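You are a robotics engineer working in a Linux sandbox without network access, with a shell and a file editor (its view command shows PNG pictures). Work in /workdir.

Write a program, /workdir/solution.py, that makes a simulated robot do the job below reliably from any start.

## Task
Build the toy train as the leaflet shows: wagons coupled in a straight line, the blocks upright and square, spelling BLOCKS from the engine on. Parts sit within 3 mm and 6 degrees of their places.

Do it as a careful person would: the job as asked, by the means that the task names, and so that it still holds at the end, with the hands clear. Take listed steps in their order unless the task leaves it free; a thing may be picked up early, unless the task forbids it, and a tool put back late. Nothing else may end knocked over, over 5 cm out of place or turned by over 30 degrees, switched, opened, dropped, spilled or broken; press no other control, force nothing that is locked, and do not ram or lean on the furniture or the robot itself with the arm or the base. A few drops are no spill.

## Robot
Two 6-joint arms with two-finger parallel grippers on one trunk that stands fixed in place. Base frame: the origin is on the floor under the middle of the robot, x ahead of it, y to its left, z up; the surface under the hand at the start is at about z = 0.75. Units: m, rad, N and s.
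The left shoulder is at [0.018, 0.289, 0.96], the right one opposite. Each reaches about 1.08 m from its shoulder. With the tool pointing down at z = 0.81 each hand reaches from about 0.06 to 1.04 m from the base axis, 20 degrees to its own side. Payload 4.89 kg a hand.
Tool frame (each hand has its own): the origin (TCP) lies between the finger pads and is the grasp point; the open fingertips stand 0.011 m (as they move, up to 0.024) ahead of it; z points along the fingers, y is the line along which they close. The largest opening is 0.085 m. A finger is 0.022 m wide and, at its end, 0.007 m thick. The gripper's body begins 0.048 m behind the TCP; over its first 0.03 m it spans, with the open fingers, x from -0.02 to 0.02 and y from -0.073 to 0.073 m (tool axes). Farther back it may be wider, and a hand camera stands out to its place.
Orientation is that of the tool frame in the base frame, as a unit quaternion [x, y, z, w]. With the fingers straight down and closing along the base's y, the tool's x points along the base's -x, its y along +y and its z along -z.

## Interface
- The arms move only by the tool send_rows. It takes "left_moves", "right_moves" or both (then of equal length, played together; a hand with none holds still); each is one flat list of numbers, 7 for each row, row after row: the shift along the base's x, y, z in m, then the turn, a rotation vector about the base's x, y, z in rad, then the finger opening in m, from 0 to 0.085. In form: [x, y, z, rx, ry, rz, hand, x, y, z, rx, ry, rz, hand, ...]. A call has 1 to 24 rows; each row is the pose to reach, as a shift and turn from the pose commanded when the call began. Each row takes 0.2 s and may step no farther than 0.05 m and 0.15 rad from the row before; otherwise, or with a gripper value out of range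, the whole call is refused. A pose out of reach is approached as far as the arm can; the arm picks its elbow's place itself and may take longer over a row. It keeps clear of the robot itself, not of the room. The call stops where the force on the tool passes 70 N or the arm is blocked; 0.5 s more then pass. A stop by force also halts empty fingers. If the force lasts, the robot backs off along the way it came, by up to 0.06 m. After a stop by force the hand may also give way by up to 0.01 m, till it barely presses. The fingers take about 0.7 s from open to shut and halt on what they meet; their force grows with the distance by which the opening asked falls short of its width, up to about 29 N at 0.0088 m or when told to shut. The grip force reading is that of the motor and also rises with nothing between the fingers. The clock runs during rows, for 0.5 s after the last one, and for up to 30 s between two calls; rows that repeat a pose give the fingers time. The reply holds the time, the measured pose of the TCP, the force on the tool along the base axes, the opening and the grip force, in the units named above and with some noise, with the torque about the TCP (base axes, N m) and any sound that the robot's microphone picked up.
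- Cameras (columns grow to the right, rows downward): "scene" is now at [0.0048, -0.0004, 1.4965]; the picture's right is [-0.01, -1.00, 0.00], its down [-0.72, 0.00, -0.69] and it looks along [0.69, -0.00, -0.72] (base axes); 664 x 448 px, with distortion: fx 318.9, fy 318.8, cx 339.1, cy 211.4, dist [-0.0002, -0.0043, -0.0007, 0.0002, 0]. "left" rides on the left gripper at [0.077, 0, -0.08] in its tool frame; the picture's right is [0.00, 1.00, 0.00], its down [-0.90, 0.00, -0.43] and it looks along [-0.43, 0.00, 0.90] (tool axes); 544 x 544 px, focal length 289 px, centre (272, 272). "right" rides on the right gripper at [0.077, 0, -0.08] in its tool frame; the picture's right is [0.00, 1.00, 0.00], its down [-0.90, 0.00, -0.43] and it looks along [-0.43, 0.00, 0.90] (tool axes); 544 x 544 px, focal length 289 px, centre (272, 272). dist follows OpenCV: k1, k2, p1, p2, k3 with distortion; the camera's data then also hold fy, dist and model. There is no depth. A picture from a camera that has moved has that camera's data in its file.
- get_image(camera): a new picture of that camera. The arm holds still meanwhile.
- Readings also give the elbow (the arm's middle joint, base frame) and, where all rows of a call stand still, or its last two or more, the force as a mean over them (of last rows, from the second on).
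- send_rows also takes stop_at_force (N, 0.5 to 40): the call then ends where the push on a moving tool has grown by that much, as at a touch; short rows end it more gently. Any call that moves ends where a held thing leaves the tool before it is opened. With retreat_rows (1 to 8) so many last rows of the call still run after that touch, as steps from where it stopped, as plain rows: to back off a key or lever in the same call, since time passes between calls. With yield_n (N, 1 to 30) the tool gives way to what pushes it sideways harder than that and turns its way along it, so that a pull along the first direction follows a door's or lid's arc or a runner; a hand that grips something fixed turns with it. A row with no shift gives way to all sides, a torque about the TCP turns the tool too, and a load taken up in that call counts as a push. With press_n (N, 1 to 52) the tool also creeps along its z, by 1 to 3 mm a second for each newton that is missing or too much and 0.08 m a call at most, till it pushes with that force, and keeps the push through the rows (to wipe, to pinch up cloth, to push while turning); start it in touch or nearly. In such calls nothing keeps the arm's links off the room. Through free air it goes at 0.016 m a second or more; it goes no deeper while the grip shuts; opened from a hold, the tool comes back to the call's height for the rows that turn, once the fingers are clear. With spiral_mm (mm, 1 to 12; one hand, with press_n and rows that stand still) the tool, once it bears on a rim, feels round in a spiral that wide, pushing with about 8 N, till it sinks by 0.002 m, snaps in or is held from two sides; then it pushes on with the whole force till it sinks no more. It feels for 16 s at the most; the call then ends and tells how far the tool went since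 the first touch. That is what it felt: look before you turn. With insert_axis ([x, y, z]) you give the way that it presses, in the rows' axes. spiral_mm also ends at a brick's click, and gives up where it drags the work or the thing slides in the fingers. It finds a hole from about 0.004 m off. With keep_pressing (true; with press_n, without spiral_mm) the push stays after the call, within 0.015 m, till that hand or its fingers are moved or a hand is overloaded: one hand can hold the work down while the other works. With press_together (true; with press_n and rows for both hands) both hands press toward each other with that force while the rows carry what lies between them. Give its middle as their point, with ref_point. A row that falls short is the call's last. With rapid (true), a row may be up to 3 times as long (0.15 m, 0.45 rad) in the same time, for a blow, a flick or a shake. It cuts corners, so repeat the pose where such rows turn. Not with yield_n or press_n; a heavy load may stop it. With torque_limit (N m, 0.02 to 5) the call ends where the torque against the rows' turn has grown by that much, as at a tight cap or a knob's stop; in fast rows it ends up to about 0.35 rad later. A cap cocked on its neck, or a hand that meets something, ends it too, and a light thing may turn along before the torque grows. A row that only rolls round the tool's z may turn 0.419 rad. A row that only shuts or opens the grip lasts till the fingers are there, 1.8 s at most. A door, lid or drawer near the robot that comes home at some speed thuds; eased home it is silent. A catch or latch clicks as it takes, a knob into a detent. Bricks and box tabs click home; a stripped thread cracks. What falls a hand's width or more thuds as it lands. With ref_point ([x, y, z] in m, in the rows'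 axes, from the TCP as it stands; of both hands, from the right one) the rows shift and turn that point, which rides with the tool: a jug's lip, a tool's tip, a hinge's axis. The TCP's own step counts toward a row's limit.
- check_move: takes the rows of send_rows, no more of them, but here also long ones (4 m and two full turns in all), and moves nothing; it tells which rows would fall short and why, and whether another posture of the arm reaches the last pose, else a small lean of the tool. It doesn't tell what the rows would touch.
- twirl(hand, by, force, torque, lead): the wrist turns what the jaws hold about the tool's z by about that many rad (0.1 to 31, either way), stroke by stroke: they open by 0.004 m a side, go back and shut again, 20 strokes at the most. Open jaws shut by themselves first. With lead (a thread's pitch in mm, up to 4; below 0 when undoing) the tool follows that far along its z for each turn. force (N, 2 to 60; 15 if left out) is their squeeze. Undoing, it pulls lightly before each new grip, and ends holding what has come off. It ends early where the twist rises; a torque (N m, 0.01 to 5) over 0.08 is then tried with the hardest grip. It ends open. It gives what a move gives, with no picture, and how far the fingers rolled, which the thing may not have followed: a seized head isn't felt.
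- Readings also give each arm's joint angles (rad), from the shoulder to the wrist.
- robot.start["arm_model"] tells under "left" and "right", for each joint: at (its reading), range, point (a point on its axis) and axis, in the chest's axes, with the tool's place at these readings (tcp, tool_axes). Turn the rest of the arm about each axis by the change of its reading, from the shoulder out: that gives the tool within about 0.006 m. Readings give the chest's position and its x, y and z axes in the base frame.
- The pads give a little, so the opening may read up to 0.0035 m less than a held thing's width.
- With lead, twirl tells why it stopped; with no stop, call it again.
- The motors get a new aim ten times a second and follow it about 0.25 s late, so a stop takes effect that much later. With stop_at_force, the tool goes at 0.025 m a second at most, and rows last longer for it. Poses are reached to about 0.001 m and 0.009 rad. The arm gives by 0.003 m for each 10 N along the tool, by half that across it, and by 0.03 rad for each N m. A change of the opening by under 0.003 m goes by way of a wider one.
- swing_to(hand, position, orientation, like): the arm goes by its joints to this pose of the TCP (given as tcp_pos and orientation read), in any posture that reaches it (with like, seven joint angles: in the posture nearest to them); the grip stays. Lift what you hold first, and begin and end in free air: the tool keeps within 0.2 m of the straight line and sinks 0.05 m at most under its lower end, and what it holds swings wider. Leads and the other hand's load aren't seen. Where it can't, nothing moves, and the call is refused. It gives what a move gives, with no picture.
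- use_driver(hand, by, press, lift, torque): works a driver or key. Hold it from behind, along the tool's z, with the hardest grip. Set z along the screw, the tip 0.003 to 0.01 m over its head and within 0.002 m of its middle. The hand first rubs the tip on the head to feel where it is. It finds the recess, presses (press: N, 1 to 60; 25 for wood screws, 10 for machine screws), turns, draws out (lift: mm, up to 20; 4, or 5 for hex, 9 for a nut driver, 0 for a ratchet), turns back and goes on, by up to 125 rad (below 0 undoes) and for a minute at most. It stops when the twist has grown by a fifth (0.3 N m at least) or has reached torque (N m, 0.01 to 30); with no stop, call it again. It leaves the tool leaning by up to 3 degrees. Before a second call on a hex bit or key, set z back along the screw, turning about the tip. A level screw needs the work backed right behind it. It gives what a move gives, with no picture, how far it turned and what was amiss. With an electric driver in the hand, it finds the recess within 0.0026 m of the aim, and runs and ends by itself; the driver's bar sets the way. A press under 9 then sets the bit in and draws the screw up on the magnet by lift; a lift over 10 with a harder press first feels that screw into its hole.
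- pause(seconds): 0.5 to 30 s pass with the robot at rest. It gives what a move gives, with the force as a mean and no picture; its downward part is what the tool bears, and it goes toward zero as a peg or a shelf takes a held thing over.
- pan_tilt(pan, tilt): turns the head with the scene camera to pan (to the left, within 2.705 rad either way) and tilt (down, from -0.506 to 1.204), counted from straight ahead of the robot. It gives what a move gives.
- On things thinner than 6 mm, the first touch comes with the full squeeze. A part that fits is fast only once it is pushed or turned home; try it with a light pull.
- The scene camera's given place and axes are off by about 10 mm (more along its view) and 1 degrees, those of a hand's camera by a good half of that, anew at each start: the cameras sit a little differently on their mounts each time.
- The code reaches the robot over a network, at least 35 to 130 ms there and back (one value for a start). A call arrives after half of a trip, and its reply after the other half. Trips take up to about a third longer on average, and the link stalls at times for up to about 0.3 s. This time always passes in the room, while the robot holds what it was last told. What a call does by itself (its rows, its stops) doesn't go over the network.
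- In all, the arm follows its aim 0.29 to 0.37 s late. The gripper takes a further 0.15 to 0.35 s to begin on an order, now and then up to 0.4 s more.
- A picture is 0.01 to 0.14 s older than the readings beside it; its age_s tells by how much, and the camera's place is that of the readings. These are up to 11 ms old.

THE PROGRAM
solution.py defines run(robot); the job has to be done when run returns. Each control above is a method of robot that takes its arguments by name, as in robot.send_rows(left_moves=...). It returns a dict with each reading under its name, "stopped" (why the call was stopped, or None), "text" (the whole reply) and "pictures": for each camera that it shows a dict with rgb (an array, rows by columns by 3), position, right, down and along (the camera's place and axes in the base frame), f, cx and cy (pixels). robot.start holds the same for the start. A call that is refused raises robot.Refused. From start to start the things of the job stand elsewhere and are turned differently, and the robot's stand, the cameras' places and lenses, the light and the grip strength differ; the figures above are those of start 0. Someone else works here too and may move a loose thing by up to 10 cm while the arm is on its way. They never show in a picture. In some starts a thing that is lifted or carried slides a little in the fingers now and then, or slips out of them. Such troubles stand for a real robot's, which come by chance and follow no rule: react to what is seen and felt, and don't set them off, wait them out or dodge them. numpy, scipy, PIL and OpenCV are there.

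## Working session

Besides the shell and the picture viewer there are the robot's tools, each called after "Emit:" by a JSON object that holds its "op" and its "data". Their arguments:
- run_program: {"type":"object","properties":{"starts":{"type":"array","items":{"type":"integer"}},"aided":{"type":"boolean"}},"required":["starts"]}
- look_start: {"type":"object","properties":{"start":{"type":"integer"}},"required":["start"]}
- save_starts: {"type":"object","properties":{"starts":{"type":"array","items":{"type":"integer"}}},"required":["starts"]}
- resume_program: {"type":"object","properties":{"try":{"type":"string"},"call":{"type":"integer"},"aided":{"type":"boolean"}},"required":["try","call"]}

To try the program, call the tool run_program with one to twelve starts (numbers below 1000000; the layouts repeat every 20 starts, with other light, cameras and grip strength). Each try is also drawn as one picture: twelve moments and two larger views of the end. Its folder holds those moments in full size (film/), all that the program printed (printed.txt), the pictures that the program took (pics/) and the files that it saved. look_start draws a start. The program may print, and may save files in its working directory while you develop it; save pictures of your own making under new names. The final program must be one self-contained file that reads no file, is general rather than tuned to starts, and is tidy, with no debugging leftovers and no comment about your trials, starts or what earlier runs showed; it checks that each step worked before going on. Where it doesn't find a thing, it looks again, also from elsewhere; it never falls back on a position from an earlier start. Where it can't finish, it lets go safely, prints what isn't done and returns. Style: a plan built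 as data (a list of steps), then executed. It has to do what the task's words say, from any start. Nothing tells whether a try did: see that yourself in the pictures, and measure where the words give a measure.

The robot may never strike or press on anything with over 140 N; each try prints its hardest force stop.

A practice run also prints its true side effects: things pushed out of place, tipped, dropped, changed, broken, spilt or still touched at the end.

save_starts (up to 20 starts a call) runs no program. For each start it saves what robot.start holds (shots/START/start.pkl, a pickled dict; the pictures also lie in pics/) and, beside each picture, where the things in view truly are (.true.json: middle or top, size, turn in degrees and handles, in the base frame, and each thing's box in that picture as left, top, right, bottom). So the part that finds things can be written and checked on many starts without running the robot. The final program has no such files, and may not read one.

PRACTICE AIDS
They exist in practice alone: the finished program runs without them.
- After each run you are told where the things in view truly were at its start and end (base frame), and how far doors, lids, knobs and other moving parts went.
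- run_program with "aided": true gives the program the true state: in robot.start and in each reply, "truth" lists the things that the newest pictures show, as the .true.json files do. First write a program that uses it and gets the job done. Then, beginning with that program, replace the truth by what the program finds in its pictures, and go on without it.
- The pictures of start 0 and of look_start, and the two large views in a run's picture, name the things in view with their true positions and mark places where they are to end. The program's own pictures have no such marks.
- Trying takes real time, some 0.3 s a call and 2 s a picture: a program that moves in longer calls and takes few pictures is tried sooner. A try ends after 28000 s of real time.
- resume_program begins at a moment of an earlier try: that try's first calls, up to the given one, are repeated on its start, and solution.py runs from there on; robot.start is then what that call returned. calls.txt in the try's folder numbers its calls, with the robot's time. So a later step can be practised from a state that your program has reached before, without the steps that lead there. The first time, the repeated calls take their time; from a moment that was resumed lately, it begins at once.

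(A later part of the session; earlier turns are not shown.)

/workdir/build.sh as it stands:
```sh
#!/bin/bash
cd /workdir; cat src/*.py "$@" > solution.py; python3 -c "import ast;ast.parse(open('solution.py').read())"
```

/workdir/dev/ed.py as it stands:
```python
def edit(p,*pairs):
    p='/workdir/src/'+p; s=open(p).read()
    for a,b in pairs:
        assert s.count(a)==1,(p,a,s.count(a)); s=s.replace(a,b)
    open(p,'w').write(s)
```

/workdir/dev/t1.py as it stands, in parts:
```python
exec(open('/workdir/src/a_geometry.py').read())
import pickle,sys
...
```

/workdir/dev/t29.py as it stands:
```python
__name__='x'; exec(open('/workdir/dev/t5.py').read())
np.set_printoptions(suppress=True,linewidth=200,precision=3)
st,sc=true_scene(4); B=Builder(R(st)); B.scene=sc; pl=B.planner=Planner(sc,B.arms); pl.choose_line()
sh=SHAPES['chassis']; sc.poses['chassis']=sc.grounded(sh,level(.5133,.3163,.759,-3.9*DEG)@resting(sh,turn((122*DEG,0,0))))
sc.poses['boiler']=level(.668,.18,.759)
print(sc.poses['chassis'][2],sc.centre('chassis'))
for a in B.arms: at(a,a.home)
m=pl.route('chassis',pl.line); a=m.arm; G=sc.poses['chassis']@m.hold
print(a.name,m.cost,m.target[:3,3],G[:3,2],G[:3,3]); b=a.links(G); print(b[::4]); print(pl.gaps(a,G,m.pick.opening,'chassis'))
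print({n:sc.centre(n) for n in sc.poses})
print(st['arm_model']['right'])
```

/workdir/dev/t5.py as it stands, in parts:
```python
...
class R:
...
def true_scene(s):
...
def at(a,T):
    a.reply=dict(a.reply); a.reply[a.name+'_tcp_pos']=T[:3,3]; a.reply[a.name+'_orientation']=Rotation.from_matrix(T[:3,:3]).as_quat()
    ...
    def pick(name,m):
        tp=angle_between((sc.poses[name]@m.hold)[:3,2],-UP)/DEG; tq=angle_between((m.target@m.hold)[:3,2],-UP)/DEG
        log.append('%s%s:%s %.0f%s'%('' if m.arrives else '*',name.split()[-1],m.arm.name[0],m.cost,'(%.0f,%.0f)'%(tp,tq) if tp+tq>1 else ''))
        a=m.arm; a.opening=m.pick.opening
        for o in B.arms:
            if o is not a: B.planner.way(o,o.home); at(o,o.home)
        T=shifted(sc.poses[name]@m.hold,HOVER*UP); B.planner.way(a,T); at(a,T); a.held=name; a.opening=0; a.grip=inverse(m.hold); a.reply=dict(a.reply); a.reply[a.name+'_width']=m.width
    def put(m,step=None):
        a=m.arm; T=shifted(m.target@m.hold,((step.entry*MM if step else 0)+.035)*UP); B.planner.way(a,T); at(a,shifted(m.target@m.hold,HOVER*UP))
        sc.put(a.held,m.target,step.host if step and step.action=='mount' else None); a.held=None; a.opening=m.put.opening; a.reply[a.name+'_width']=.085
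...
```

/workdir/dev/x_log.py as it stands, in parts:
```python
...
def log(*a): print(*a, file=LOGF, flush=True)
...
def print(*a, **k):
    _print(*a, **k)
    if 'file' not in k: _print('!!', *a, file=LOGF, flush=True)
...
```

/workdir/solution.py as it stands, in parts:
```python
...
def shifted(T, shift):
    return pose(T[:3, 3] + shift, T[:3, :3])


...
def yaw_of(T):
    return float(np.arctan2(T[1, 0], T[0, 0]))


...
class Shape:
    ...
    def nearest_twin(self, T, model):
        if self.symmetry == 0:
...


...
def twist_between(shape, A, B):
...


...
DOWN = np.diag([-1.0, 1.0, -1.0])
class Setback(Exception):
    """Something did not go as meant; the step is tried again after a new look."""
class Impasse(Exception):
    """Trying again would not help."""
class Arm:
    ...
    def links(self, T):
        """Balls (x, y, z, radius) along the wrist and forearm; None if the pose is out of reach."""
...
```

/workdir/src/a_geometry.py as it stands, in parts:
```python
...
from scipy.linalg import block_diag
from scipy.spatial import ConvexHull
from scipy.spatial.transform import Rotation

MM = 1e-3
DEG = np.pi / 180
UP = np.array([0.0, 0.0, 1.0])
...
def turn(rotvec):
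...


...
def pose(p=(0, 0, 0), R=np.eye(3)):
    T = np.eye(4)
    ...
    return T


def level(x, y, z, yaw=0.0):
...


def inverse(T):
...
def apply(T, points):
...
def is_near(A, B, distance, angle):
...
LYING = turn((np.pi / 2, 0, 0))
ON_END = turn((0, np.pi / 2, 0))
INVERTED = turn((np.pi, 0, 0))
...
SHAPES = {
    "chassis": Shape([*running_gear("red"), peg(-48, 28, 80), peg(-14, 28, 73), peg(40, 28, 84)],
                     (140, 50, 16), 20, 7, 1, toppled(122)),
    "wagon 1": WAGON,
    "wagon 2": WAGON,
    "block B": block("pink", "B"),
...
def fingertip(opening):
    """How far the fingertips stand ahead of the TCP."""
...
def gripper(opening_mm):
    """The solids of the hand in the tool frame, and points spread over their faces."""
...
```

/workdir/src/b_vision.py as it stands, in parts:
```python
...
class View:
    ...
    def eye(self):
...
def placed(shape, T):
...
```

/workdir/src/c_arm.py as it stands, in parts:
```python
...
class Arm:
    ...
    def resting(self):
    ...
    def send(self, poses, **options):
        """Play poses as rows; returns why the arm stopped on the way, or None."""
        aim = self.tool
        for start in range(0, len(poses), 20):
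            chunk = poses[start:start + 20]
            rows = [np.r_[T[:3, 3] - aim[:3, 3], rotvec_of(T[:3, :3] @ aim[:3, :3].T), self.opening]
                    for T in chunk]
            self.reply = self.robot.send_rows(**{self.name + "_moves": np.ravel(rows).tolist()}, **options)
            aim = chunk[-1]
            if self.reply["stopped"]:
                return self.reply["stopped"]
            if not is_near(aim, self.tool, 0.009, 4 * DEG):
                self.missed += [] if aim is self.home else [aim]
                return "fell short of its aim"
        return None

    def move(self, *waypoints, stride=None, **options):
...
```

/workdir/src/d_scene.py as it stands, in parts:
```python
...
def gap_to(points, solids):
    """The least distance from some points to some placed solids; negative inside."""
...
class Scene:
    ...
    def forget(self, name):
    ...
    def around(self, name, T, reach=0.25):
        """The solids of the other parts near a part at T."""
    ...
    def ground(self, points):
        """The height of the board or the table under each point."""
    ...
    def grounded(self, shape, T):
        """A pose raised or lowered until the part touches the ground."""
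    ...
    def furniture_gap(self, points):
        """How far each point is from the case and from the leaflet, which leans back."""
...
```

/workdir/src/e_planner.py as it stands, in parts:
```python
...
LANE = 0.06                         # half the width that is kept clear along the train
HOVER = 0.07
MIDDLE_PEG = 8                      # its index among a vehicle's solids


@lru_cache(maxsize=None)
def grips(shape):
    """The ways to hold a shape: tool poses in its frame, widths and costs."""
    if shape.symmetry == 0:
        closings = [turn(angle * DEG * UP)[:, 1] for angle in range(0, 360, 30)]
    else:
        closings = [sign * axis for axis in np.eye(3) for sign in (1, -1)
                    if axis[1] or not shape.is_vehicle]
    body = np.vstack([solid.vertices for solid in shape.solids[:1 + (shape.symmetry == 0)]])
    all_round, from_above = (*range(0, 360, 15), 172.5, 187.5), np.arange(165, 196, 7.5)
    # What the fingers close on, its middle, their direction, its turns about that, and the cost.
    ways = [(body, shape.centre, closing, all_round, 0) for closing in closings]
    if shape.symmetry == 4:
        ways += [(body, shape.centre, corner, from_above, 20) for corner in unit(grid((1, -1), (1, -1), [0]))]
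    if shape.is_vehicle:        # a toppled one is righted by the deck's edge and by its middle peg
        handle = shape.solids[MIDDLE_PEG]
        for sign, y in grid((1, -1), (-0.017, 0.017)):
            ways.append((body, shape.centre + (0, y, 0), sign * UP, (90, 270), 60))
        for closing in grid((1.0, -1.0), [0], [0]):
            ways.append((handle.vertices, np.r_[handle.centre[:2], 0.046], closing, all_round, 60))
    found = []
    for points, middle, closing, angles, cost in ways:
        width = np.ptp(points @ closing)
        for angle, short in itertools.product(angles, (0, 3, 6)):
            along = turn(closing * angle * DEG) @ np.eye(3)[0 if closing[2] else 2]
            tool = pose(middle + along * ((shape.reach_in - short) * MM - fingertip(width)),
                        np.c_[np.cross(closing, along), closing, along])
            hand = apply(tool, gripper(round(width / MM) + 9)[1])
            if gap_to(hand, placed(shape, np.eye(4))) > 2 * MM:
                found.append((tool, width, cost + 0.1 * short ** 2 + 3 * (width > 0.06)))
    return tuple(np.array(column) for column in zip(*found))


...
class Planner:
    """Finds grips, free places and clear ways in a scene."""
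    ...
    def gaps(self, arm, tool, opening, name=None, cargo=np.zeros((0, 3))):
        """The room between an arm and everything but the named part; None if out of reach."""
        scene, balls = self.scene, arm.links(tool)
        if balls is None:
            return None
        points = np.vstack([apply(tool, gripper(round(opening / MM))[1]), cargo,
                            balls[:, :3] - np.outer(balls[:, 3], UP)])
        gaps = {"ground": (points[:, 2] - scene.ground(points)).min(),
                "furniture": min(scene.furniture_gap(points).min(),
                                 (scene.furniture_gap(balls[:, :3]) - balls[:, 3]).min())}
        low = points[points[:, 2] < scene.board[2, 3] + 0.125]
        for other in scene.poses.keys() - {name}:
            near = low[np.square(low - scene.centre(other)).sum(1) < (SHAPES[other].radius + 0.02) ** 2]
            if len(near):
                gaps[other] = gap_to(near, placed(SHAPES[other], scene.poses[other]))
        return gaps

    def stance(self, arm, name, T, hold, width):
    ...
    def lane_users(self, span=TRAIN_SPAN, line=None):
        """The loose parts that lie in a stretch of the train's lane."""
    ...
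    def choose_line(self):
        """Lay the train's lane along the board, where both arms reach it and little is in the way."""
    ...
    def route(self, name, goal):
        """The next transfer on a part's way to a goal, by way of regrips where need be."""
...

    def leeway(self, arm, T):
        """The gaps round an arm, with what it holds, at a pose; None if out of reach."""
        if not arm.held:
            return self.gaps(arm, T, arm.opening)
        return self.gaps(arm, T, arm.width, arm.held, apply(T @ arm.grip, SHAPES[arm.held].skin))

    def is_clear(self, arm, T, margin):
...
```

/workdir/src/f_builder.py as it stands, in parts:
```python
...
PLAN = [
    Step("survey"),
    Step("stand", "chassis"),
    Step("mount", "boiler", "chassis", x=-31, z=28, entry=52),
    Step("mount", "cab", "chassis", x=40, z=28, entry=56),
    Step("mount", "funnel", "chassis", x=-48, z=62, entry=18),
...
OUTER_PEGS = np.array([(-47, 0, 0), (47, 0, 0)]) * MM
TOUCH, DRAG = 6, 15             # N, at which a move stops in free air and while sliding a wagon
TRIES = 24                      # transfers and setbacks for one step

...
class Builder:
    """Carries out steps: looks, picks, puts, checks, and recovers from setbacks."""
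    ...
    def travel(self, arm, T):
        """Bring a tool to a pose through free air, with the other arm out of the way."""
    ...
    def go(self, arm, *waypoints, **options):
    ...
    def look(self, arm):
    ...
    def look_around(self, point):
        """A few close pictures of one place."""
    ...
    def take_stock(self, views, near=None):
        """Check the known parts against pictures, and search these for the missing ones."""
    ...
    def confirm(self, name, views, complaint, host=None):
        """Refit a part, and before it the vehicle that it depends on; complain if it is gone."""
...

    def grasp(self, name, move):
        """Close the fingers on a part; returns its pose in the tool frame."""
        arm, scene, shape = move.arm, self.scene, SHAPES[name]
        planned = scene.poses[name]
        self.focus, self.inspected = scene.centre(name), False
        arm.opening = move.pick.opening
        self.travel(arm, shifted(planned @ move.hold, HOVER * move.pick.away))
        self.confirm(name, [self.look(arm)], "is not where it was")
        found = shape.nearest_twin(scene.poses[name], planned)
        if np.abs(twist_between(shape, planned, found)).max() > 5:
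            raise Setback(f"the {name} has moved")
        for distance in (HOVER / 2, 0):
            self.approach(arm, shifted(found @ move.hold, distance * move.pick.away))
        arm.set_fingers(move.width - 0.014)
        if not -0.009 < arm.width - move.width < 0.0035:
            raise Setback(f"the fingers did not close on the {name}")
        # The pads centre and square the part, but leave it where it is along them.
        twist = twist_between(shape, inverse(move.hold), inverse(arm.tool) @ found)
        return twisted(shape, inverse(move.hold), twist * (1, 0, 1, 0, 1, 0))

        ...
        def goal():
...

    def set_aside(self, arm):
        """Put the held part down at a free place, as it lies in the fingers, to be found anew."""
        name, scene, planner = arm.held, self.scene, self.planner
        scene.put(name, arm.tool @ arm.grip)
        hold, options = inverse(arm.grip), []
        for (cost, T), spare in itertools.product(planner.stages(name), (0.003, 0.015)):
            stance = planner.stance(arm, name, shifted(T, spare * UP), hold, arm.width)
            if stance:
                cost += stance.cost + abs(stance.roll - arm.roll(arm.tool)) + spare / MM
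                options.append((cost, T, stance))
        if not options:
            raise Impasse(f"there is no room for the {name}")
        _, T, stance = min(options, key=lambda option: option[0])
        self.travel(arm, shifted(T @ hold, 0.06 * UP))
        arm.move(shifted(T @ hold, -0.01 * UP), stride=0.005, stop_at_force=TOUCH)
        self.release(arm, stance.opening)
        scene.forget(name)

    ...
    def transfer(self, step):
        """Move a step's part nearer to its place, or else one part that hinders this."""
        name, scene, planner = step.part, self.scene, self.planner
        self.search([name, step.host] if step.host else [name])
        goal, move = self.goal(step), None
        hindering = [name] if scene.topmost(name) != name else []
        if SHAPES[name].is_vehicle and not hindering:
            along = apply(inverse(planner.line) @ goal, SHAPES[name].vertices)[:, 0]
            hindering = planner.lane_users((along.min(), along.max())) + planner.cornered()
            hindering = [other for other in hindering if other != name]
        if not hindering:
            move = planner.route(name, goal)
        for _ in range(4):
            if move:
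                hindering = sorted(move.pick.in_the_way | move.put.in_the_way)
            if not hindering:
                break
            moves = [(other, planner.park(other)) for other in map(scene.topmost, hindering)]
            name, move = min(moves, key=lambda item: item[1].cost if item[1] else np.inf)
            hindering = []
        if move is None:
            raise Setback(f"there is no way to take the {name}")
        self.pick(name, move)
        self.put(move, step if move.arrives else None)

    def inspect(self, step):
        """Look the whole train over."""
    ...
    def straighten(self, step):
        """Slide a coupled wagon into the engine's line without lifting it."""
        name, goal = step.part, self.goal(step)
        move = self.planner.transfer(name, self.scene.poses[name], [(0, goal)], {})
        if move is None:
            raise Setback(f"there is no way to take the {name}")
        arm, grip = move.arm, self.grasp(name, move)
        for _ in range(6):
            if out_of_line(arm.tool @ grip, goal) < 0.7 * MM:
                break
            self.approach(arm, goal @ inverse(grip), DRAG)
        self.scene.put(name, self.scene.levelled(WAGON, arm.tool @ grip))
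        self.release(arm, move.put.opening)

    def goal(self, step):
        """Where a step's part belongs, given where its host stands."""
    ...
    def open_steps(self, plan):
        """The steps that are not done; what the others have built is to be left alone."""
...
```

View /workdir/runs/023_start224/film.png

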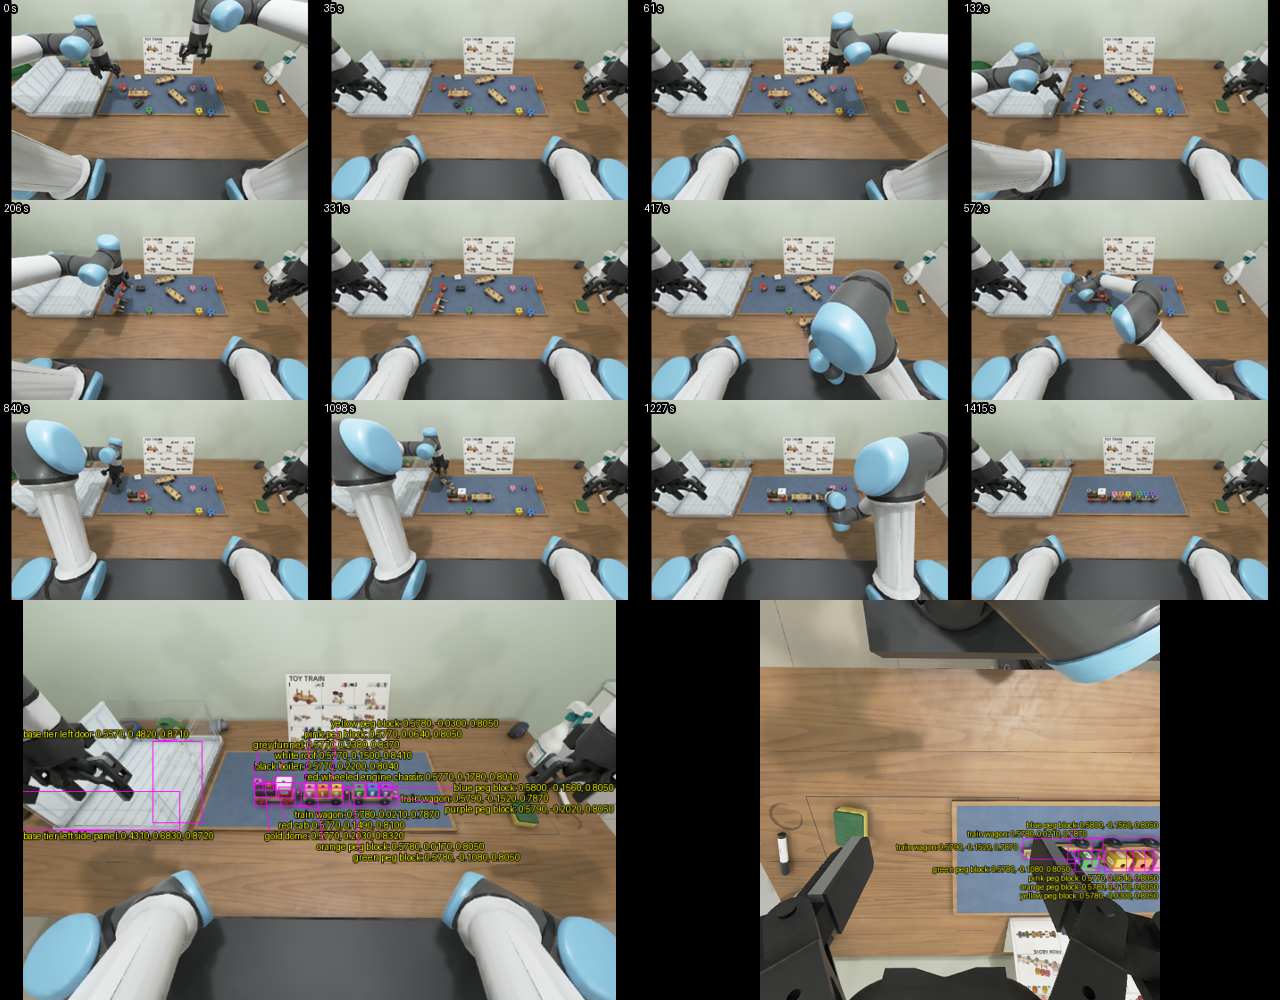

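```bash
cd /workdir && export OMP_NUM_THREADS=1 OPENBLAS_NUM_THREADS=1 && python3 - <<'EOF'
exec(open('/workdir/dev/ed.py').read())
edit('e_planner.py',
('''        points = np.vstack([apply(tool, gripper(round(opening / MM))[1]), cargo,
                            balls[:, :3] - np.outer(balls[:, 3], UP)])
        gaps = {"ground": (points[:, 2] - scene.ground(points)).min(),
                "furniture": min(scene.furniture_gap(points).min(),
                                 (scene.furniture_gap(balls[:, :3]) - balls[:, 3]).min())}
        low = points[points[:, 2] < scene.board[2, 3] + 0.125]
        for other in scene.poses.keys() - {name}:
            near = low[np.square(low - scene.centre(other)).sum(1) < (SHAPES[other].radius + 0.02) ** 2]
            if len(near):
                gaps[other] = gap_to(near, placed(SHAPES[other], scene.poses[other]))
        return gaps
''','''        points = np.vstack([apply(tool, gripper(round(opening / MM))[1]), cargo])
        heights = balls[:, 2] - balls[:, 3] - LINK_MARGIN - scene.board[2, 3]
        gaps = {"ground": min((points[:, 2] - scene.ground(points)).min(), heights.min()),
                "furniture": min(scene.furniture_gap(points).min(),
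                                 (scene.furniture_gap(balls[:, :3]) - balls[:, 3]).min())}
        low, balls = points[points[:, 2] < scene.board[2, 3] + 0.125], balls[heights < 0.125]
        for other in scene.poses.keys() - {name}:
            shape, T, centre = SHAPES[other], scene.poses[other], scene.centre(other)
            near = low[np.square(low - centre).sum(1) < (shape.radius + 0.02) ** 2]
            if len(near):
                gaps[other] = gap_to(near, placed(shape, T))
            if np.any(np.linalg.norm(balls[:, :3] - centre, axis=1) < shape.radius + 0.1):
                gap = (cdist(apply(T, shape.skin), balls[:, :3]) - balls[:, 3]).min() - LINK_MARGIN
                gaps[other] = min(gap, gaps.get(other, gap))
        return gaps
'''),
('''HOVER = 0.07
''','''HOVER = 0.07                        # from how far off the hand looks at a part and comes to it
LINK_MARGIN = 0.02                  # kept between the arm's links and the work
'''),
('''        for angle, short in itertools.product(angles, (0, 3, 6)):
            along = turn(closing * angle * DEG) @ np.eye(3)[0 if closing[2] else 2]
            tool = pose(middle + along * ((shape.reach_in - short) * MM - fingertip(width)),
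                        np.c_[np.cross(closing, along), closing, along])
''','''        for angle, (short, aside) in itertools.product(angles, PAD_PLACES):
            along = turn(closing * angle * DEG) @ np.eye(3)[0 if closing[2] else 2]
            tool = (pose(middle, np.c_[np.cross(closing, along), closing, along])
                    @ level(aside * MM, 0, (shape.reach_in - short) * MM - fingertip(width)))
'''),
('''cost + 0.1 * short ** 2 + 3 * (width > 0.06)))''','''cost + 0.1 * short ** 2 + 5 * abs(aside) + 3 * (width > 0.06)))'''),
('''MIDDLE_PEG = 8                      # its index among a vehicle's solids
''','''MIDDLE_PEG = 8                      # its index among a vehicle's solids
# How far the pads may stop short of a full grip, and stand beside the part's middle, in mm.
PAD_PLACES = ((0, 0), (3, 0), (6, 0), (3, -7), (3, 7))
'''))
edit('a_geometry.py',('''from scipy.spatial import ConvexHull
''','''from scipy.spatial import ConvexHull
from scipy.spatial.distance import cdist
'''))
edit('c_arm.py',
('''            if self.reply["stopped"]:
                return self.reply["stopped"]
            if not is_near(aim, self.tool, 0.009, 4 * DEG):
                self.missed += [] if aim is self.home else [aim]
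                return "fell short of its aim"
        return None
''','''            stopped = self.reply["stopped"]
            if not stopped and not is_near(aim, self.tool, 0.009, 4 * DEG):
                stopped = "fell short of its aim"
            if stopped:
                if ("short" in stopped or "blocked" in stopped) and aim is not self.home:
                    self.missed.append(aim)
                return stopped
        return None
'''))
EOF
python3 dev/t29.py | head -3; cat > dev/t30.py <<'EOF'
__name__='x'; exec(open('/workdir/dev/t5.py').read())
np.set_printoptions(suppress=True,linewidth=200,precision=3)
# parts dropped against the built train: is there a way to take them?
rng=np.random.default_rng(int(sys.argv[1])); fails=Counter(); tot=Counter()
for it in range(int(sys.argv[2])):
    st,sc=true_scene(int(rng.integers(20))); B=Builder(R(st)); B.scene=sc; pl=B.planner=Planner(sc,B.arms); pl.choose_line()
    for a in B.arms: at(a,a.home)
    k=int(rng.choice([2,3,4,4,5,5,6,9,10,11,12,13,14])); step=PLAN[k]
    for s in PLAN[1:k]: sc.put(s.part,B.goal(s),s.host if s.action=='mount' else None)
    B.open_steps(PLAN)
    for n in pl.lane_users(): 
        if n not in (step.part,): sc.forget(n)
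    sh=SHAPES[step.part]; goal=B.goal(step); rests=[np.eye(3),*sh.rests]+([LYING,ON_END,INVERTED] if sh.symmetry==4 and not sh.rests else [])
    Rm=rests[rng.integers(len(rests))]; yaw=rng.uniform(0,6.28); along=rng.uniform(-.05,.05); side=rng.choice([-1,1])
    for d in np.arange(.03,.1,.001):
        c=apply(goal,(along,side*d,0)); T=sc.grounded(sh,level(c[0],c[1],.759,yaw)@resting(sh,Rm))
        if gap_to(apply(T,np.vstack([sh.skin,sh.vertices])),sc.around(step.part,T))>.0005: break
    sc.put(step.part,T); t=time.time(); m=pl.route(step.part,goal); tot[step.part]+=1
    if m is None: fails[step.part]+=1
    print(step.part,'up',T[2,:3],'d %.0f'%(d*1000),'x %.0f'%(apply(inverse(sc.poses[step.host]),c)[0]*1000),m and ('%.0f'%m.cost,m.arrives,set(m.pick.in_the_way)),'%.0fs'%(time.time()-t),flush=True)
print(fails,tot)
EOF
(timeout 500 python3 dev/t30.py 1 40 > /tmp/a.txt 2>&1 & timeout 500 python3 dev/t30.py 2 40 > /tmp/b.txt 2>&1; wait); cat /tmp/a.txt /tmp/b.txt
```

```text
[ 0.     0.848 -0.53   0.807] [0.513 0.316 0.796]
left 157.1494945771945 [0.517 0.365 0.793] [ 0.036  0.529 -0.848] [0.497 0.286 0.798]
[[0.491 0.201 0.933 0.045]
roof up [0. 1. 0.] d 30 x 85 ('20', True, set()) 0s
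dome up [ 0.  0. -1.] d 45 x -23 ('102', False, set()) 8s
block B up [0. 0. 1.] d 54 x -43 ('2', True, set()) 0s
dome up [0. 1. 0.] d 40 x -19 None 5s
cab up [0. 0. 1.] d 53 x 16 ('2', True, set()) 1s
block O up [0. 0. 1.] d 52 x 95 ('2', True, set()) 0s
block S up [0. 0. 1.] d 52 x 25 ('2', True, set()) 0s
funnel up [0. 0. 1.] d 30 x -86 ('1', True, set()) 1s
block L up [0. 1. 0.] d 61 x 42 ('32', False, set()) 3s
boiler up [-1.  0.  0.] d 51 x -75 ('36', False, set()) 2s
block L up [ 0.  0. -1.] d 59 x -24 ('51', False, set()) 4s
block C up [-1.  0.  0.] d 55 x -22 ('32', False, set()) 3s
cab up [0. 1. 0.] d 57 x 69 ('31', False, set()) 1s
funnel up [0.    0.995 0.105] d 30 x -90 None 8s
block K up [-1.  0.  0.] d 51 x -3 None 4s
funnel up [ 0.  0. -1.] d 43 x -26 ('101', False, set()) 10s
block C up [ 0.  0. -1.] d 57 x -33 ('51', False, set()) 3s
block C up [ 0.  0. -1.] d 61 x -49 ('52', False, set()) 4s
block K up [ 0.  0. -1.] d 60 x -48 ('51', False, set()) 4s
block L up [0. 1. 0.] d 60 x 39 ('31', False, set()) 3s
block L up [0. 1. 0.] d 53 x -29 ('20', True, set()) 0s
block C up [0. 1. 0.] d 41 x -81 None 5s
dome up [ 0.  0. -1.] d 48 x -46 ('68', False, set()) 8s
dome up [0. 1. 0.] d 43 x -22 ('57', False, set()) 3s
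cab up [0. 0. 1.] d 62 x 63 ('2', True, set()) 0s
block L up [0. 0. 1.] d 51 x 13 ('31', False, set()) 3s
block C up [0. 1. 0.] d 48 x -77 None 5s
block S up [0. 0. 1.] d 45 x 4 ('38', True, set()) 2s
funnel up [ 0.  0. -1.] d 30 x -85 ('68', False, set()) 13s
dome up [0. 0. 1.] d 39 x -18 None 5s
block B up [0. 1. 0.] d 56 x -60 ('32', False, set()) 3s
dome up [0. 1. 0.] d 48 x -44 None 7s
funnel up [0. 0. 1.] d 49 x -40 ('3', True, set()) 1s
block S up [ 0.  0. -1.] d 57 x 73 ('52', False, set()) 3s
block B up [0. 1. 0.] d 59 x -47 ('25', True, set()) 2s
cab up [0. 0. 1.] d 51 x 3 ('5', True, set()) 0s
roof up [0. 0. 1.] d 99 x 67 ('41', True, {'wagon 1'}) 4s
roof up [0. 1. 0.] d 61 x 30 ('32', False, set()) 2s
funnel up [0.    0.995 0.105] d 53 x -25 ('21', True, set()) 0s
funnel up [ 0.  0. -1.] d 35 x -14 None 12s
Counter({'dome': 3, 'funnel': 2, 'block C': 2, 'block K': 1}) Counter({'funnel': 7, 'dome': 6, 'block L': 5, 'block C': 5, 'cab': 4, 'roof': 3, 'block B': 3, 'block S': 3, 'block K': 2, 'block O': 1, 'boiler': 1})
funnel up [0. 0. 1.] d 30 x -89 ('1', True, set()) 1s
block B up [ 0.  0. -1.] d 45 x -91 None 7s
funnel up [0. 0. 1.] d 30 x -83 ('2', True, set()) 1s
dome up [ 0.  0. -1.] d 38 x -1 ('90', False, set()) 8s
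block S up [ 0.  0. -1.] d 51 x 16 None 6s
dome up [0. 1. 0.] d 39 x 14 None 5s
dome up [ 0.  0. -1.] d 38 x 5 None 11s
cab up [0. 0. 1.] d 55 x 78 ('1', True, set()) 0s
block L up [0. 1. 0.] d 51 x -9 ('69', False, set()) 4s
roof up [0. 1. 0.] d 47 x 34 None 4s
block K up [0. 1. 0.] d 50 x -0 ('55', False, set()) 3s
block O up [-1.  0.  0.] d 56 x 19 ('21', True, set()) 0s
cab up [0. 1. 0.] d 61 x 36 ('19', True, set()) 0s
block K up [0. 1. 0.] d 61 x 47 ('25', True, set()) 2s
block B up [0. 0. 1.] d 46 x -77 None 4s
funnel up [0.    0.995 0.105] d 31 x -87 ('30', False, set()) 2s
boiler up [-1.  0.  0.] d 58 x -36 ('34', False, set()) 3s
roof up [0. 1. 0.] d 36 x 84 ('39', False, set()) 2s
block O up [0. 0. 1.] d 61 x 48 ('23', True, set()) 2s
block S up [-1.  0.  0.] d 59 x 53 ('33', False, set()) 2s
boiler up [-1.  0.  0.] d 47 x -3 ('35', False, set()) 2s
boiler up [0. 0. 1.] d 61 x 2 ('2', True, set()) 0s
cab up [0. 1. 0.] d 57 x 35 ('32', False, set()) 2s
dome up [0. 0. 1.] d 46 x -27 ('7', True, set()) 2s
roof up [0. 1. 0.] d 44 x 11 None 5s
dome up [ 0.  0. -1.] d 47 x -35 ('71', False, set()) 9s
block K up [0. 1. 0.] d 59 x -29 ('25', True, set()) 3s
block B up [ 0.  0. -1.] d 47 x -79 ('54', False, set()) 3s
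dome up [0. 0. 1.] d 44 x 23 ('38', True, set()) 4s
block C up [0. 1. 0.] d 56 x -36 ('32', False, set()) 3s
cab up [0. 0. 1.] d 64 x 29 ('1', True, set()) 0s
dome up [0. 1. 0.] d 37 x -9 None 5s
block C up [0. 1. 0.] d 56 x -36 ('33', False, set()) 2s
block S up [ 0.  0. -1.] d 61 x 53 ('50', False, set()) 3s
block O up [-1.  0.  0.] d 58 x 26 ('21', True, set()) 0s
cab up [0. 1. 0.] d 66 x 57 ('20', True, set()) 0s
funnel up [0.    0.995 0.105] d 46 x -16 None 5s
cab up [0. 0. 1.] d 56 x 14 ('22', True, set()) 2s
block L up [-1.  0.  0.] d 58 x -41 ('33', False, set()) 3s
roof up [0. 1. 0.] d 47 x 59 ('20', True, set()) 0s
Counter({'dome': 3, 'block B': 2, 'roof': 2, 'block S': 1, 'funnel': 1}) Counter({'dome': 7, 'cab': 6, 'funnel': 4, 'roof': 4, 'block B': 3, 'block S': 3, 'block K': 3, 'block O': 3, 'boiler': 3, 'block L': 2, 'block C': 2})
```

```bash
cd /workdir && export OMP_NUM_THREADS=1 OPENBLAS_NUM_THREADS=1 && python3 - <<'EOF'
exec(open('/workdir/dev/ed.py').read())
edit('e_planner.py',
('''PAD_PLACES = ((0, 0), (3, 0), (6, 0), (3, -7), (3, 7))
''','''PAD_PLACES = [(0, 0), (3, 0), (6, 0), (3, -7), (3, 7)]
CUBE_PAD_PLACES = [(16, 0), (3, -15), (3, 15), (16, -12), (16, 12)]
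'''),
('''    if shape.symmetry == 4:
''','''    if shape.symmetry == 0:
        ways += [(body, shape.centre, sign * UP, all_round, 30) for sign in (1, -1)]
    if shape.symmetry == 4:
'''),
('''    found = []
    for points, middle''','''    found, places = [], PAD_PLACES + (CUBE_PAD_PLACES if min(shape.size) > 30 else [])
    for points, middle'''),
('''itertools.product(angles, PAD_PLACES)''','''itertools.product(angles, places)'''))
EOF
(timeout 560 python3 dev/t30.py 1 40 > /tmp/a.txt 2>&1 & timeout 560 python3 dev/t30.py 2 40 > /tmp/b.txt 2>&1; wait); cat /tmp/a.txt /tmp/b.txt | grep 'None\|Counter\|Error\|[1-9][0-9]s'
```

```text
dome up [0. 1. 0.] d 40 x -19 None 6s
funnel up [ 0.  0. -1.] d 43 x -26 ('101', False, set()) 11s
block C up [0. 1. 0.] d 41 x -81 None 6s
funnel up [ 0.  0. -1.] d 30 x -85 ('68', False, set()) 12s
dome up [0. 0. 1.] d 39 x -18 None 5s
dome up [0. 1. 0.] d 48 x -44 None 7s
funnel up [ 0.  0. -1.] d 35 x -14 None 11s
Counter({'dome': 3, 'block C': 1, 'funnel': 1}) Counter({'funnel': 7, 'dome': 6, 'block L': 5, 'block C': 5, 'cab': 4, 'roof': 3, 'block B': 3, 'block S': 3, 'block K': 2, 'block O': 1, 'boiler': 1})
dome up [0. 1. 0.] d 39 x 14 None 6s
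dome up [ 0.  0. -1.] d 38 x 5 None 12s
roof up [0. 1. 0.] d 47 x 34 None 5s
roof up [0. 1. 0.] d 44 x 11 None 5s
dome up [0. 1. 0.] d 37 x -9 None 5s
funnel up [0.    0.995 0.105] d 46 x -16 None 5s
Counter({'dome': 3, 'roof': 2, 'funnel': 1}) Counter({'dome': 7, 'cab': 6, 'funnel': 4, 'roof': 4, 'block B': 3, 'block S': 3, 'block K': 3, 'block O': 3, 'boiler': 3, 'block L': 2, 'block C': 2})
```

```bash
cd /workdir && export OMP_NUM_THREADS=1 OPENBLAS_NUM_THREADS=1 && python3 - <<'EOF'
exec(open('/workdir/dev/ed.py').read())
edit('e_planner.py',
('''    def leeway(self, arm, T):
''','''    def drag(self, name):
        """An arm, its pose with shut fingers on top of a part, and a shift that frees the part."""
        scene, shape, T = self.scene, SHAPES[name], self.scene.poses[name]
        skin, others = apply(T, shape.skin), scene.around(name, T)

        def room(shift):
            return sum(min(gap_to(points, others), scene.furniture_gap(points).min())
                       for points in (skin + shift / 4, skin + shift / 2, skin + shift))

        shift = max((0.04 * turn(k * np.pi / 8 * UP)[0] for k in range(16)), key=room)
        top = np.r_[scene.centre(name)[:2], apply(T, shape.vertices)[:, 2].max() + fingertip(0)]
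        options = []
        for arm, share, k in itertools.product(self.arms, (0, 0.1), range(16)):
            tool = pose(top + share * shift, turn(k * np.pi / 8 * UP) @ DOWN)
            gaps = [self.gaps(arm, shifted(tool, s), 0, name) for s in (0 * shift, shift, HOVER * UP)]
            if all(gaps) and (least := min(min(gap.values()) for gap in gaps)) > MM:
                options.append((min(least, 4 * MM) / MM - 10 * share + arm.side * top[1], arm, tool))
        if not options:
            raise Setback(f"there is no way to take the {name}")
        return *max(options, key=lambda option: option[0])[1:], shift

    def leeway(self, arm, T):
'''))
edit('f_builder.py',
('''    def set_aside(self, arm):
''','''    def drag(self, name):
        """Draw a part that cannot be gripped clear of its neighbours with the fingertips."""
        arm, tool, shift = self.planner.drag(name)
        self.focus, self.inspected = self.scene.centre(name), False
        arm.opening = 0
        self.travel(arm, shifted(tool, HOVER * UP))
        arm.move(shifted(tool, 0.01 * UP), shifted(tool, -0.008 * UP), stride=0.005, stop_at_force=TOUCH)
        arm.move(shifted(arm.tool, shift), stride=0.003, press_n=PRESS)
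        self.go(arm, shifted(arm.tool, HOVER * UP))
        self.scene.forget(name)
        self.take_stock(self.look_around(self.focus), self.focus)

    def set_aside(self, arm):
'''),
('''        if move is None:
            raise Setback(f"there is no way to take the {name}")
        self.pick(name, move)
        self.put(move, step if move.arrives else None)
''','''        if move is None:
            self.drag(name)
        else:
            self.pick(name, move)
            self.put(move, step if move.arrives else None)
'''),
('''TOUCH, DRAG = 6, 15             # N, at which a move stops in free air and while sliding a wagon
''','''TOUCH, SLIDE = 6, 15            # N, at which a move stops in free air and while sliding a wagon
PRESS = 3                       # N, with which the fingertips bear on a part to drag it
'''),
('''goal @ inverse(grip), DRAG)''','''goal @ inverse(grip), SLIDE)'''))
edit('../dev/t30.py',("    if m is None: fails[step.part]+=1\n","""    if m is None:
        try: a,tool,s=pl.drag(step.part); print('   drag',a.name,s,min(pl.gaps(a,tool,0,step.part).values()))
        except Setback: fails[step.part]+=1
"""))
EOF
cat > dev/x_wedge.py <<'EOF'

# practice only: push the part between the wheels before it is mounted, then force a drag
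WEDGED = set()
_transfer = Builder.transfer
def transfer(self, step):
    name, sc, pl = step.part, self.scene, self.planner
    if name not in ('funnel', 'dome', 'roof', 'block B') or name in WEDGED or name not in sc.poses: return _transfer(self, step)
    WEDGED.add(name); sh = SHAPES[name]; host = sc.poses[step.host]
    LIE = int(self.robot.start['left_tcp_pos'][0] * 1e4) % 2
    R = sh.rests[0] if sh.symmetry == 0 and LIE else np.eye(3)
    far = 0.055 + sh.size[0] * MM / 2
    spots = [(0, sc.grounded(sh, host @ level(-.012 if sh.symmetry == 0 else 0, s * far, 0, y) @ resting(sh, R))) for s in (-1, 1) for y in (np.pi / 2, -np.pi / 2)]
    spots = [(c, T) for c, T in spots if gap_to(apply(T, sh.skin), sc.around(name, T)) > .01]
    move = spots and pl.transfer(name, sc.poses[name], spots, {})
    if not move or move.pick.in_the_way or move.put.in_the_way: return _transfer(self, step)
    self.pick(name, move); self.put(move)
    arm = move.arm; c = sc.centre(name); out = host[:3, 1] * np.sign(apply(inverse(host), c)[1]); arm.opening = 0
    for k in (0, 1):
        Rm = turn(np.cross(UP, out) * 35 * DEG) @ turn((yaw_of(host) + k * np.pi) * UP) @ DOWN
        P = pose(np.r_[c[:2], sc.board[2, 3] + .009] + out * (sh.size[0] * MM / 2 + .016) - Rm[:, 2] * fingertip(0), Rm)
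        if arm.links(P) is not None and pl.is_clear(arm, P, 0.001):
            self.travel(arm, shifted(P, .07 * UP)); arm.move(P, stride=.01, stop_at_force=6)
            arm.move(shifted(P, -out * (.036 if sh.symmetry == 0 else .028)), stride=.004, stop_at_force=6); arm.move(P, shifted(P, .08 * UP), stride=.01)
            break
    sc.forget(name); self.take_stock(self.look_around(c), c)
    if name not in sc.poses: raise Setback('practice: wedged part not found')
    a = sc.centre(name); log('WEDGED', name, (apply(inverse(sc.poses[step.host]), a) / MM).round(), sc.poses[name][2, :3].round(2))
    self.drag(name)
    if name in sc.poses: log('DRAGGED', name, ((sc.centre(name) - a) / MM).round(), sc.poses[name][2, :3].round(2))
    if name == 'block B': raise Impasse('practice over')
Builder.transfer = transfer
EOF
(timeout 560 python3 dev/t30.py 1 40 > /tmp/a.txt 2>&1 & timeout 560 python3 dev/t30.py 2 40 > /tmp/b.txt 2>&1; wait); cat /tmp/a.txt /tmp/b.txt | grep 'None\|Counter\|Error\|drag' | cut -c1-150; ./build.sh dev/x_log.py dev/x_wedge.py && python3 -c "import ast;ast.parse(open('solution.py').read())"; python3 --version
```

```text
   drag left [ 0.037 -0.015  0.   ] 0.0038184636000000577
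dome up [0. 1. 0.] d 40 x -19 None 7s
   drag right [-0.037  0.015  0.   ] 0.008200000000000034
block C up [0. 1. 0.] d 41 x -81 None 7s
   drag left [-0.037 -0.015  0.   ] 0.004274913988381854
dome up [0. 0. 1.] d 39 x -18 None 6s
   drag left [-0.04 -0.    0.  ] 0.0065000000000000335
dome up [0. 1. 0.] d 48 x -44 None 9s
   drag left [-0.037 -0.015  0.   ] 0.004300000000000019
funnel up [ 0.  0. -1.] d 35 x -14 None 14s
Counter() Counter({'funnel': 7, 'dome': 6, 'block L': 5, 'block C': 5, 'cab': 4, 'roof': 3, 'block B': 3, 'block S': 3, 'block K': 2, 'block O': 1, 'b
   drag left [0.037 0.015 0.   ] 0.003632886064286779
dome up [0. 1. 0.] d 39 x 14 None 6s
   drag left [0.04 0.   0.  ] 0.004091366055694913
dome up [ 0.  0. -1.] d 38 x 5 None 13s
   drag left [0.037 0.015 0.   ] 0.014860000000000033
roof up [0. 1. 0.] d 47 x 34 None 5s
   drag left [-0.04 -0.    0.  ] 0.012230000000000029
roof up [0. 1. 0.] d 44 x 11 None 5s
   drag left [ 0.037 -0.015  0.   ] 0.004310269338381849
dome up [0. 1. 0.] d 37 x -9 None 7s
   drag left [-0.028 -0.028  0.   ] 0.008144648475793072
funnel up [0.    0.995 0.105] d 46 x -16 None 7s
Counter() Counter({'dome': 7, 'cab': 6, 'funnel': 4, 'roof': 4, 'block B': 3, 'block S': 3, 'block K': 3, 'block O': 3, 'boiler': 3, 'block L': 2, 'bl
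Python 3.13.15
```

```bash
cd /workdir && export OMP_NUM_THREADS=1 OPENBLAS_NUM_THREADS=1 && python3 - <<'EOF'
exec(open('/workdir/dev/ed.py').read())
edit('f_builder.py',
('''    def grasp(self, name, move):
        """Close the fingers on a part; returns its pose in the tool frame."""
        arm, scene, shape = move.arm, self.scene, SHAPES[name]
        planned = scene.poses[name]
        self.focus, self.inspected = scene.centre(name), False
        arm.opening = move.pick.opening
        self.travel(arm, shifted(planned @ move.hold, HOVER * move.pick.away))
        self.confirm(name, [self.look(arm)], "is not where it was")
        found = shape.nearest_twin(scene.poses[name], planned)
        if np.abs(twist_between(shape, planned, found)).max() > 5:
            raise Setback(f"the {name} has moved")
''','''    def come_to(self, name, arm, T, opening):
        """Bring a tool to a pose over a part; returns the part's pose as seen from there."""
        scene, shape, planned = self.scene, SHAPES[name], self.scene.poses[name]
        self.focus, self.inspected = scene.centre(name), False
        arm.opening = opening
        self.travel(arm, T)
        self.confirm(name, [self.look(arm)], "is not where it was")
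        found = shape.nearest_twin(scene.poses[name], planned)
        if np.abs(twist_between(shape, planned, found)).max() > 5:
            raise Setback(f"the {name} has moved")
        return found

    def grasp(self, name, move):
        """Close the fingers on a part; returns its pose in the tool frame."""
        arm, shape = move.arm, SHAPES[name]
        over = shifted(self.scene.poses[name] @ move.hold, HOVER * move.pick.away)
        found = self.come_to(name, arm, over, move.pick.opening)
'''),
('''        self.focus, self.inspected = self.scene.centre(name), False
        arm.opening = 0
        self.travel(arm, shifted(tool, HOVER * UP))
''','''        self.come_to(name, arm, shifted(tool, HOVER * UP), 0)
'''))
EOF
./build.sh dev/x_log.py dev/x_wedge.py && python3 -c "import ast;ast.parse(open('solution.py').read())"
```

```text
(no output)
```

Emit:
{"op": "run_program", "data": {"starts": [245,222,275]}}

```text
start 245: the program ran to its end; ended at 745 s after 447 calls; force stops 0; side effects: none; picture: runs/024_start245/film.png
truly, at the start (base frame, m): red-wheeled engine chassis middle [0.536, 0.025, 0.797], turned -57.0 degrees; train wagon middle [0.769, -0.123, 0.787], turned 149.0 degrees; train wagon middle [0.76, -0.353, 0.787], turned -85.0 degrees; black boiler middle [0.565, 0.397, 0.776], turned -136.0 degrees; red cab middle [0.545, 0.316, 0.782], turned -153.0 degrees; white roof middle [0.775, 0.316, 0.767], turned 65.0 degrees; grey funnel middle [0.855, 0.417, 0.775], turned 157.0 degrees; gold dome middle [0.927, 0.324, 0.77], turned 63.0 degrees; pink peg block middle [0.659, -0.257, 0.777], turned -19.0 degrees; orange peg block middle [0.632, -0.498, 0.768], turned 44.0 degrees; yellow peg block middle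 [0.593, -0.139, 0.777], turned -22.0 degrees; green peg block middle [0.879, 0.259, 0.777], turned 46.0 degrees; blue peg block middle [0.548, -0.368, 0.777], turned -167.0 degrees; purple peg block middle [0.886, -0.253, 0.777], turned 103.0 degrees; base tier front snap bead middle [0.727, 0.486, 0.967], slid to 0.0 (shut 0.0, open 0.004); base tier left door middle [0.618, 0.484, 0.871], turned to 0.0 degrees (shut 0.0, open 150.0)
truly, at the end (base frame, m): red-wheeled engine chassis middle [0.595, 0.177, 0.801], turned -89.0 degrees; train wagon middle [0.599, 0.02, 0.787], turned -88.0 degrees; train wagon middle [0.605, -0.154, 0.787], turned -89.0 degrees; black boiler middle [0.594, 0.22, 0.804], turned -89.0 degrees; red cab middle [0.596, 0.149, 0.81], turned -178.0 degrees; white roof middle [0.595, 0.148, 0.841], turned 92.0 degrees; grey funnel middle [0.593, 0.237, 0.837], turned 137.0 degrees; gold dome middle [0.595, 0.203, 0.832], turned 56.0 degrees; pink peg block middle [0.597, 0.063, 0.805], turned 91.0 degrees; orange peg block middle [0.599, 0.016, 0.805], turned 91.0 degrees; yellow peg block middle [0.601, -0.03, 0.805], turned 2.0 degrees; green peg block middle [0.604, -0.11, 0.805], turned 1.0 degrees; blue peg block middle [0.604, -0.157, 0.805], turned -88.0 degrees; purple peg block middle [0.606, -0.204, 0.805], turned 92.0 degrees; base tier left door middle [0.618, 0.484, 0.871], turned to 0.0 degrees (shut 0.0, open 150.0); base tier left side panel middle [0.494, 0.687, 0.872], turned to 90.0 degrees (shut 0.0, open 90.0)
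truly, parts that move: base tier front snap bead slides from 0 (shut) to 4 (open) mm: 0 at the start, 0 to 0 on the way, 0 at the end; base tier left door turns from 0 (shut) to 150 (open) degrees: 0 at the start, 0 to 0 on the way, 0 at the end; base tier door frame turns from 0 (shut) to 90 (open) degrees: 90 at the start, 90 to 90 on the way, 90 at the end; base tier left side panel turns from 0 (shut) to 90 (open) degrees: 90 at the start, 90 to 90 on the way, 90 at the end; base tier right door turns from 0 (shut) to 150 (open) degrees: 0 at the start, 0 to 0 on the way, 0 at the end
mount dome: the dome does not go down to its place
mount block B: the block B did not stay where it was put
The train is built.

start 222: the program ran to its end; ended at 534 s after 272 calls; force stops 0; side effects: none; picture: runs/024_start222/film.png
truly, at the start (base frame, m): red-wheeled engine chassis middle [0.883, 0.351, 0.797], turned 101.0 degrees; train wagon middle [0.853, 0.005, 0.787], turned 95.0 degrees; train wagon middle [0.715, -0.396, 0.787], turned 146.0 degrees; black boiler middle [0.718, 0.229, 0.776], turned 27.0 degrees; red cab middle [0.574, 0.175, 0.782], turned -139.0 degrees; white roof middle [0.66, 0.416, 0.767], turned 36.0 degrees; grey funnel middle [0.525, 0.249, 0.775], turned -89.0 degrees; gold dome middle [0.607, 0.253, 0.77], turned 40.0 degrees; pink peg block middle [0.489, -0.474, 0.768], turned 19.0 degrees; orange peg block middle [0.605, -0.23, 0.777], turned 18.0 degrees; yellow peg block middle [0.518, -0.177, 0.777], turned -9.0 degrees; green peg block middle [0.475, 0.068, 0.773], turned 107.0 degrees; blue peg block middle [0.633, -0.035, 0.777], turned -154.0 degrees; purple peg block middle [0.577, 0.037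, 0.777], turned -168.0 degrees; base tier left door middle [0.631, 0.487, 0.871], turned to 0.0 degrees (shut 0.0, open 150.0); base tier front snap bead middle [0.74, 0.489, 0.967], slid to 0.0 (shut 0.0, open 0.004)
truly, at the end (base frame, m): red-wheeled engine chassis middle [0.682, 0.238, 0.801], turned -90.0 degrees; train wagon middle [0.682, 0.082, 0.787], turned -89.0 degrees; train wagon middle [0.683, -0.091, 0.787], turned -90.0 degrees; black boiler middle [0.682, 0.281, 0.804], turned 90.0 degrees; red cab middle [0.682, 0.211, 0.81], turned -90.0 degrees; white roof middle [0.683, 0.21, 0.841], turned 90.0 degrees; grey funnel middle [0.682, 0.298, 0.837], turned -87.0 degrees; gold dome middle [0.681, 0.264, 0.832], turned 22.0 degrees; pink peg block middle [0.755, 0.077, 0.777], turned 0.0 degrees; orange peg block middle [0.605, -0.23, 0.777], turned 18.0 degrees; yellow peg block middle [0.518, -0.177, 0.777], turned -9.0 degrees; green peg block middle [0.475, 0.068, 0.773], turned 106.0 degrees; blue peg block middle [0.597, -0.059, 0.777], turned -180.0 degrees; purple peg block middle [0.577, 0.037, 0.777], turned -168.0 degrees; base tier left side panel middle [0.505, 0.688, 0.872], turned to 90.0 degrees (shut 0.0, open 90.0); base tier left door middle [0.631, 0.487, 0.871], turned to 0.0 degrees (shut 0.0, open 150.0)
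truly, parts that move: base tier left door turns from 0 (shut) to 150 (open) degrees: 0 at the start, 0 to 0 on the way, 0 at the end; base tier front snap bead slides from 0 (shut) to 4 (open) mm: 0 at the start, 0 to 0 on the way, 0 at the end; base tier door frame turns from 0 (shut) to 90 (open) degrees: 90 at the start, 90 to 90 on the way, 90 at the end; base tier left side panel turns from 0 (shut) to 90 (open) degrees: 90 at the start, 90 to 90 on the way, 90 at the end; base tier right door turns from 0 (shut) to 150 (open) degrees: 0 at the start, 0 to 0 on the way, 0 at the end
stand chassis: the fingers did not close on the roof
Giving up: practice over
Not done: mount block B, mount block L, mount block O, mount block C, mount block K, mount block S, inspect, straighten wagon 2

start 275: the program ran to its end; ended at 705 s after 342 calls; force stops 0; side effects: none; picture: runs/024_start275/film.png
truly, at the start (base frame, m): red-wheeled engine chassis middle [0.69, -0.189, 0.801], turned -86.0 degrees; train wagon middle [0.436, -0.051, 0.782], turned 3.0 degrees; train wagon middle [0.718, -0.359, 0.787], turned -156.0 degrees; black boiler middle [0.791, 0.179, 0.776], turned 117.0 degrees; red cab middle [0.516, 0.081, 0.782], turned 4.0 degrees; white roof middle [0.666, 0.328, 0.767], turned 155.0 degrees; grey funnel middle [0.524, 0.312, 0.775], turned -4.0 degrees; gold dome middle [0.677, 0.145, 0.77], turned -104.0 degrees; pink peg block middle [0.447, -0.449, 0.777], turned -166.0 degrees; orange peg block middle [0.53, -0.402, 0.777], turned -74.0 degrees; yellow peg block middle [0.654, -0.475, 0.777], turned 58.0 degrees; green peg block middle [0.708, -0.036, 0.777], turned -126.0 degrees; blue peg block middle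 [0.465, -0.167, 0.777], turned 57.0 degrees; purple peg block middle [0.567, -0.175, 0.777], turned 15.0 degrees; base tier front snap bead middle [0.69, 0.389, 0.967], slid to 0.0 (shut 0.0, open 0.004); base tier left door middle [0.581, 0.387, 0.871], turned to 0.0 degrees (shut 0.0, open 150.0)
truly, at the end (base frame, m): red-wheeled engine chassis middle [0.604, 0.159, 0.801], turned -90.0 degrees; train wagon middle [0.603, -0.171, 0.787], turned -91.0 degrees; train wagon middle [0.604, 0.002, 0.787], turned -90.0 degrees; black boiler middle [0.603, 0.201, 0.804], turned 90.0 degrees; red cab middle [0.604, 0.131, 0.81], turned 0.0 degrees; white roof middle [0.603, 0.131, 0.841], turned 180.0 degrees; grey funnel middle [0.604, 0.219, 0.837], turned 67.0 degrees; gold dome middle [0.604, 0.185, 0.832], turned -151.0 degrees; pink peg block middle [0.544, 0.0, 0.777], turned 178.0 degrees; orange peg block middle [0.53, -0.402, 0.777], turned -74.0 degrees; yellow peg block middle [0.654, -0.475, 0.777], turned 58.0 degrees; green peg block middle [0.708, -0.036, 0.777], turned -126.0 degrees; blue peg block middle [0.465, -0.167, 0.777], turned 57.0 degrees; purple peg block middle [0.517, -0.266, 0.777], turned 0.0 degrees; base tier left side panel middle [0.455, 0.588, 0.872], turned to 90.0 degrees (shut 0.0, open 90.0); base tier left door middle [0.581, 0.387, 0.871], turned to 0.0 degrees (shut 0.0, open 150.0)
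truly, parts that move: base tier front snap bead slides from 0 (shut) to 4 (open) mm: 0 at the start, 0 to 0 on the way, 0 at the end; base tier left door turns from 0 (shut) to 150 (open) degrees: 0 at the start, 0 to 0 on the way, 0 at the end; base tier door frame turns from 0 (shut) to 90 (open) degrees: 90 at the start, 90 to 90 on the way, 90 at the end; base tier left side panel turns from 0 (shut) to 90 (open) degrees: 90 at the start, 90 to 90 on the way, 90 at the end; base tier right door turns from 0 (shut) to 150 (open) degrees: 0 at the start, 0 to 0 on the way, 0 at the end
Giving up: practice over
Not done: mount block B, mount block L, mount block O, mount block C, mount block K, mount block S, inspect, straighten wagon 2
```

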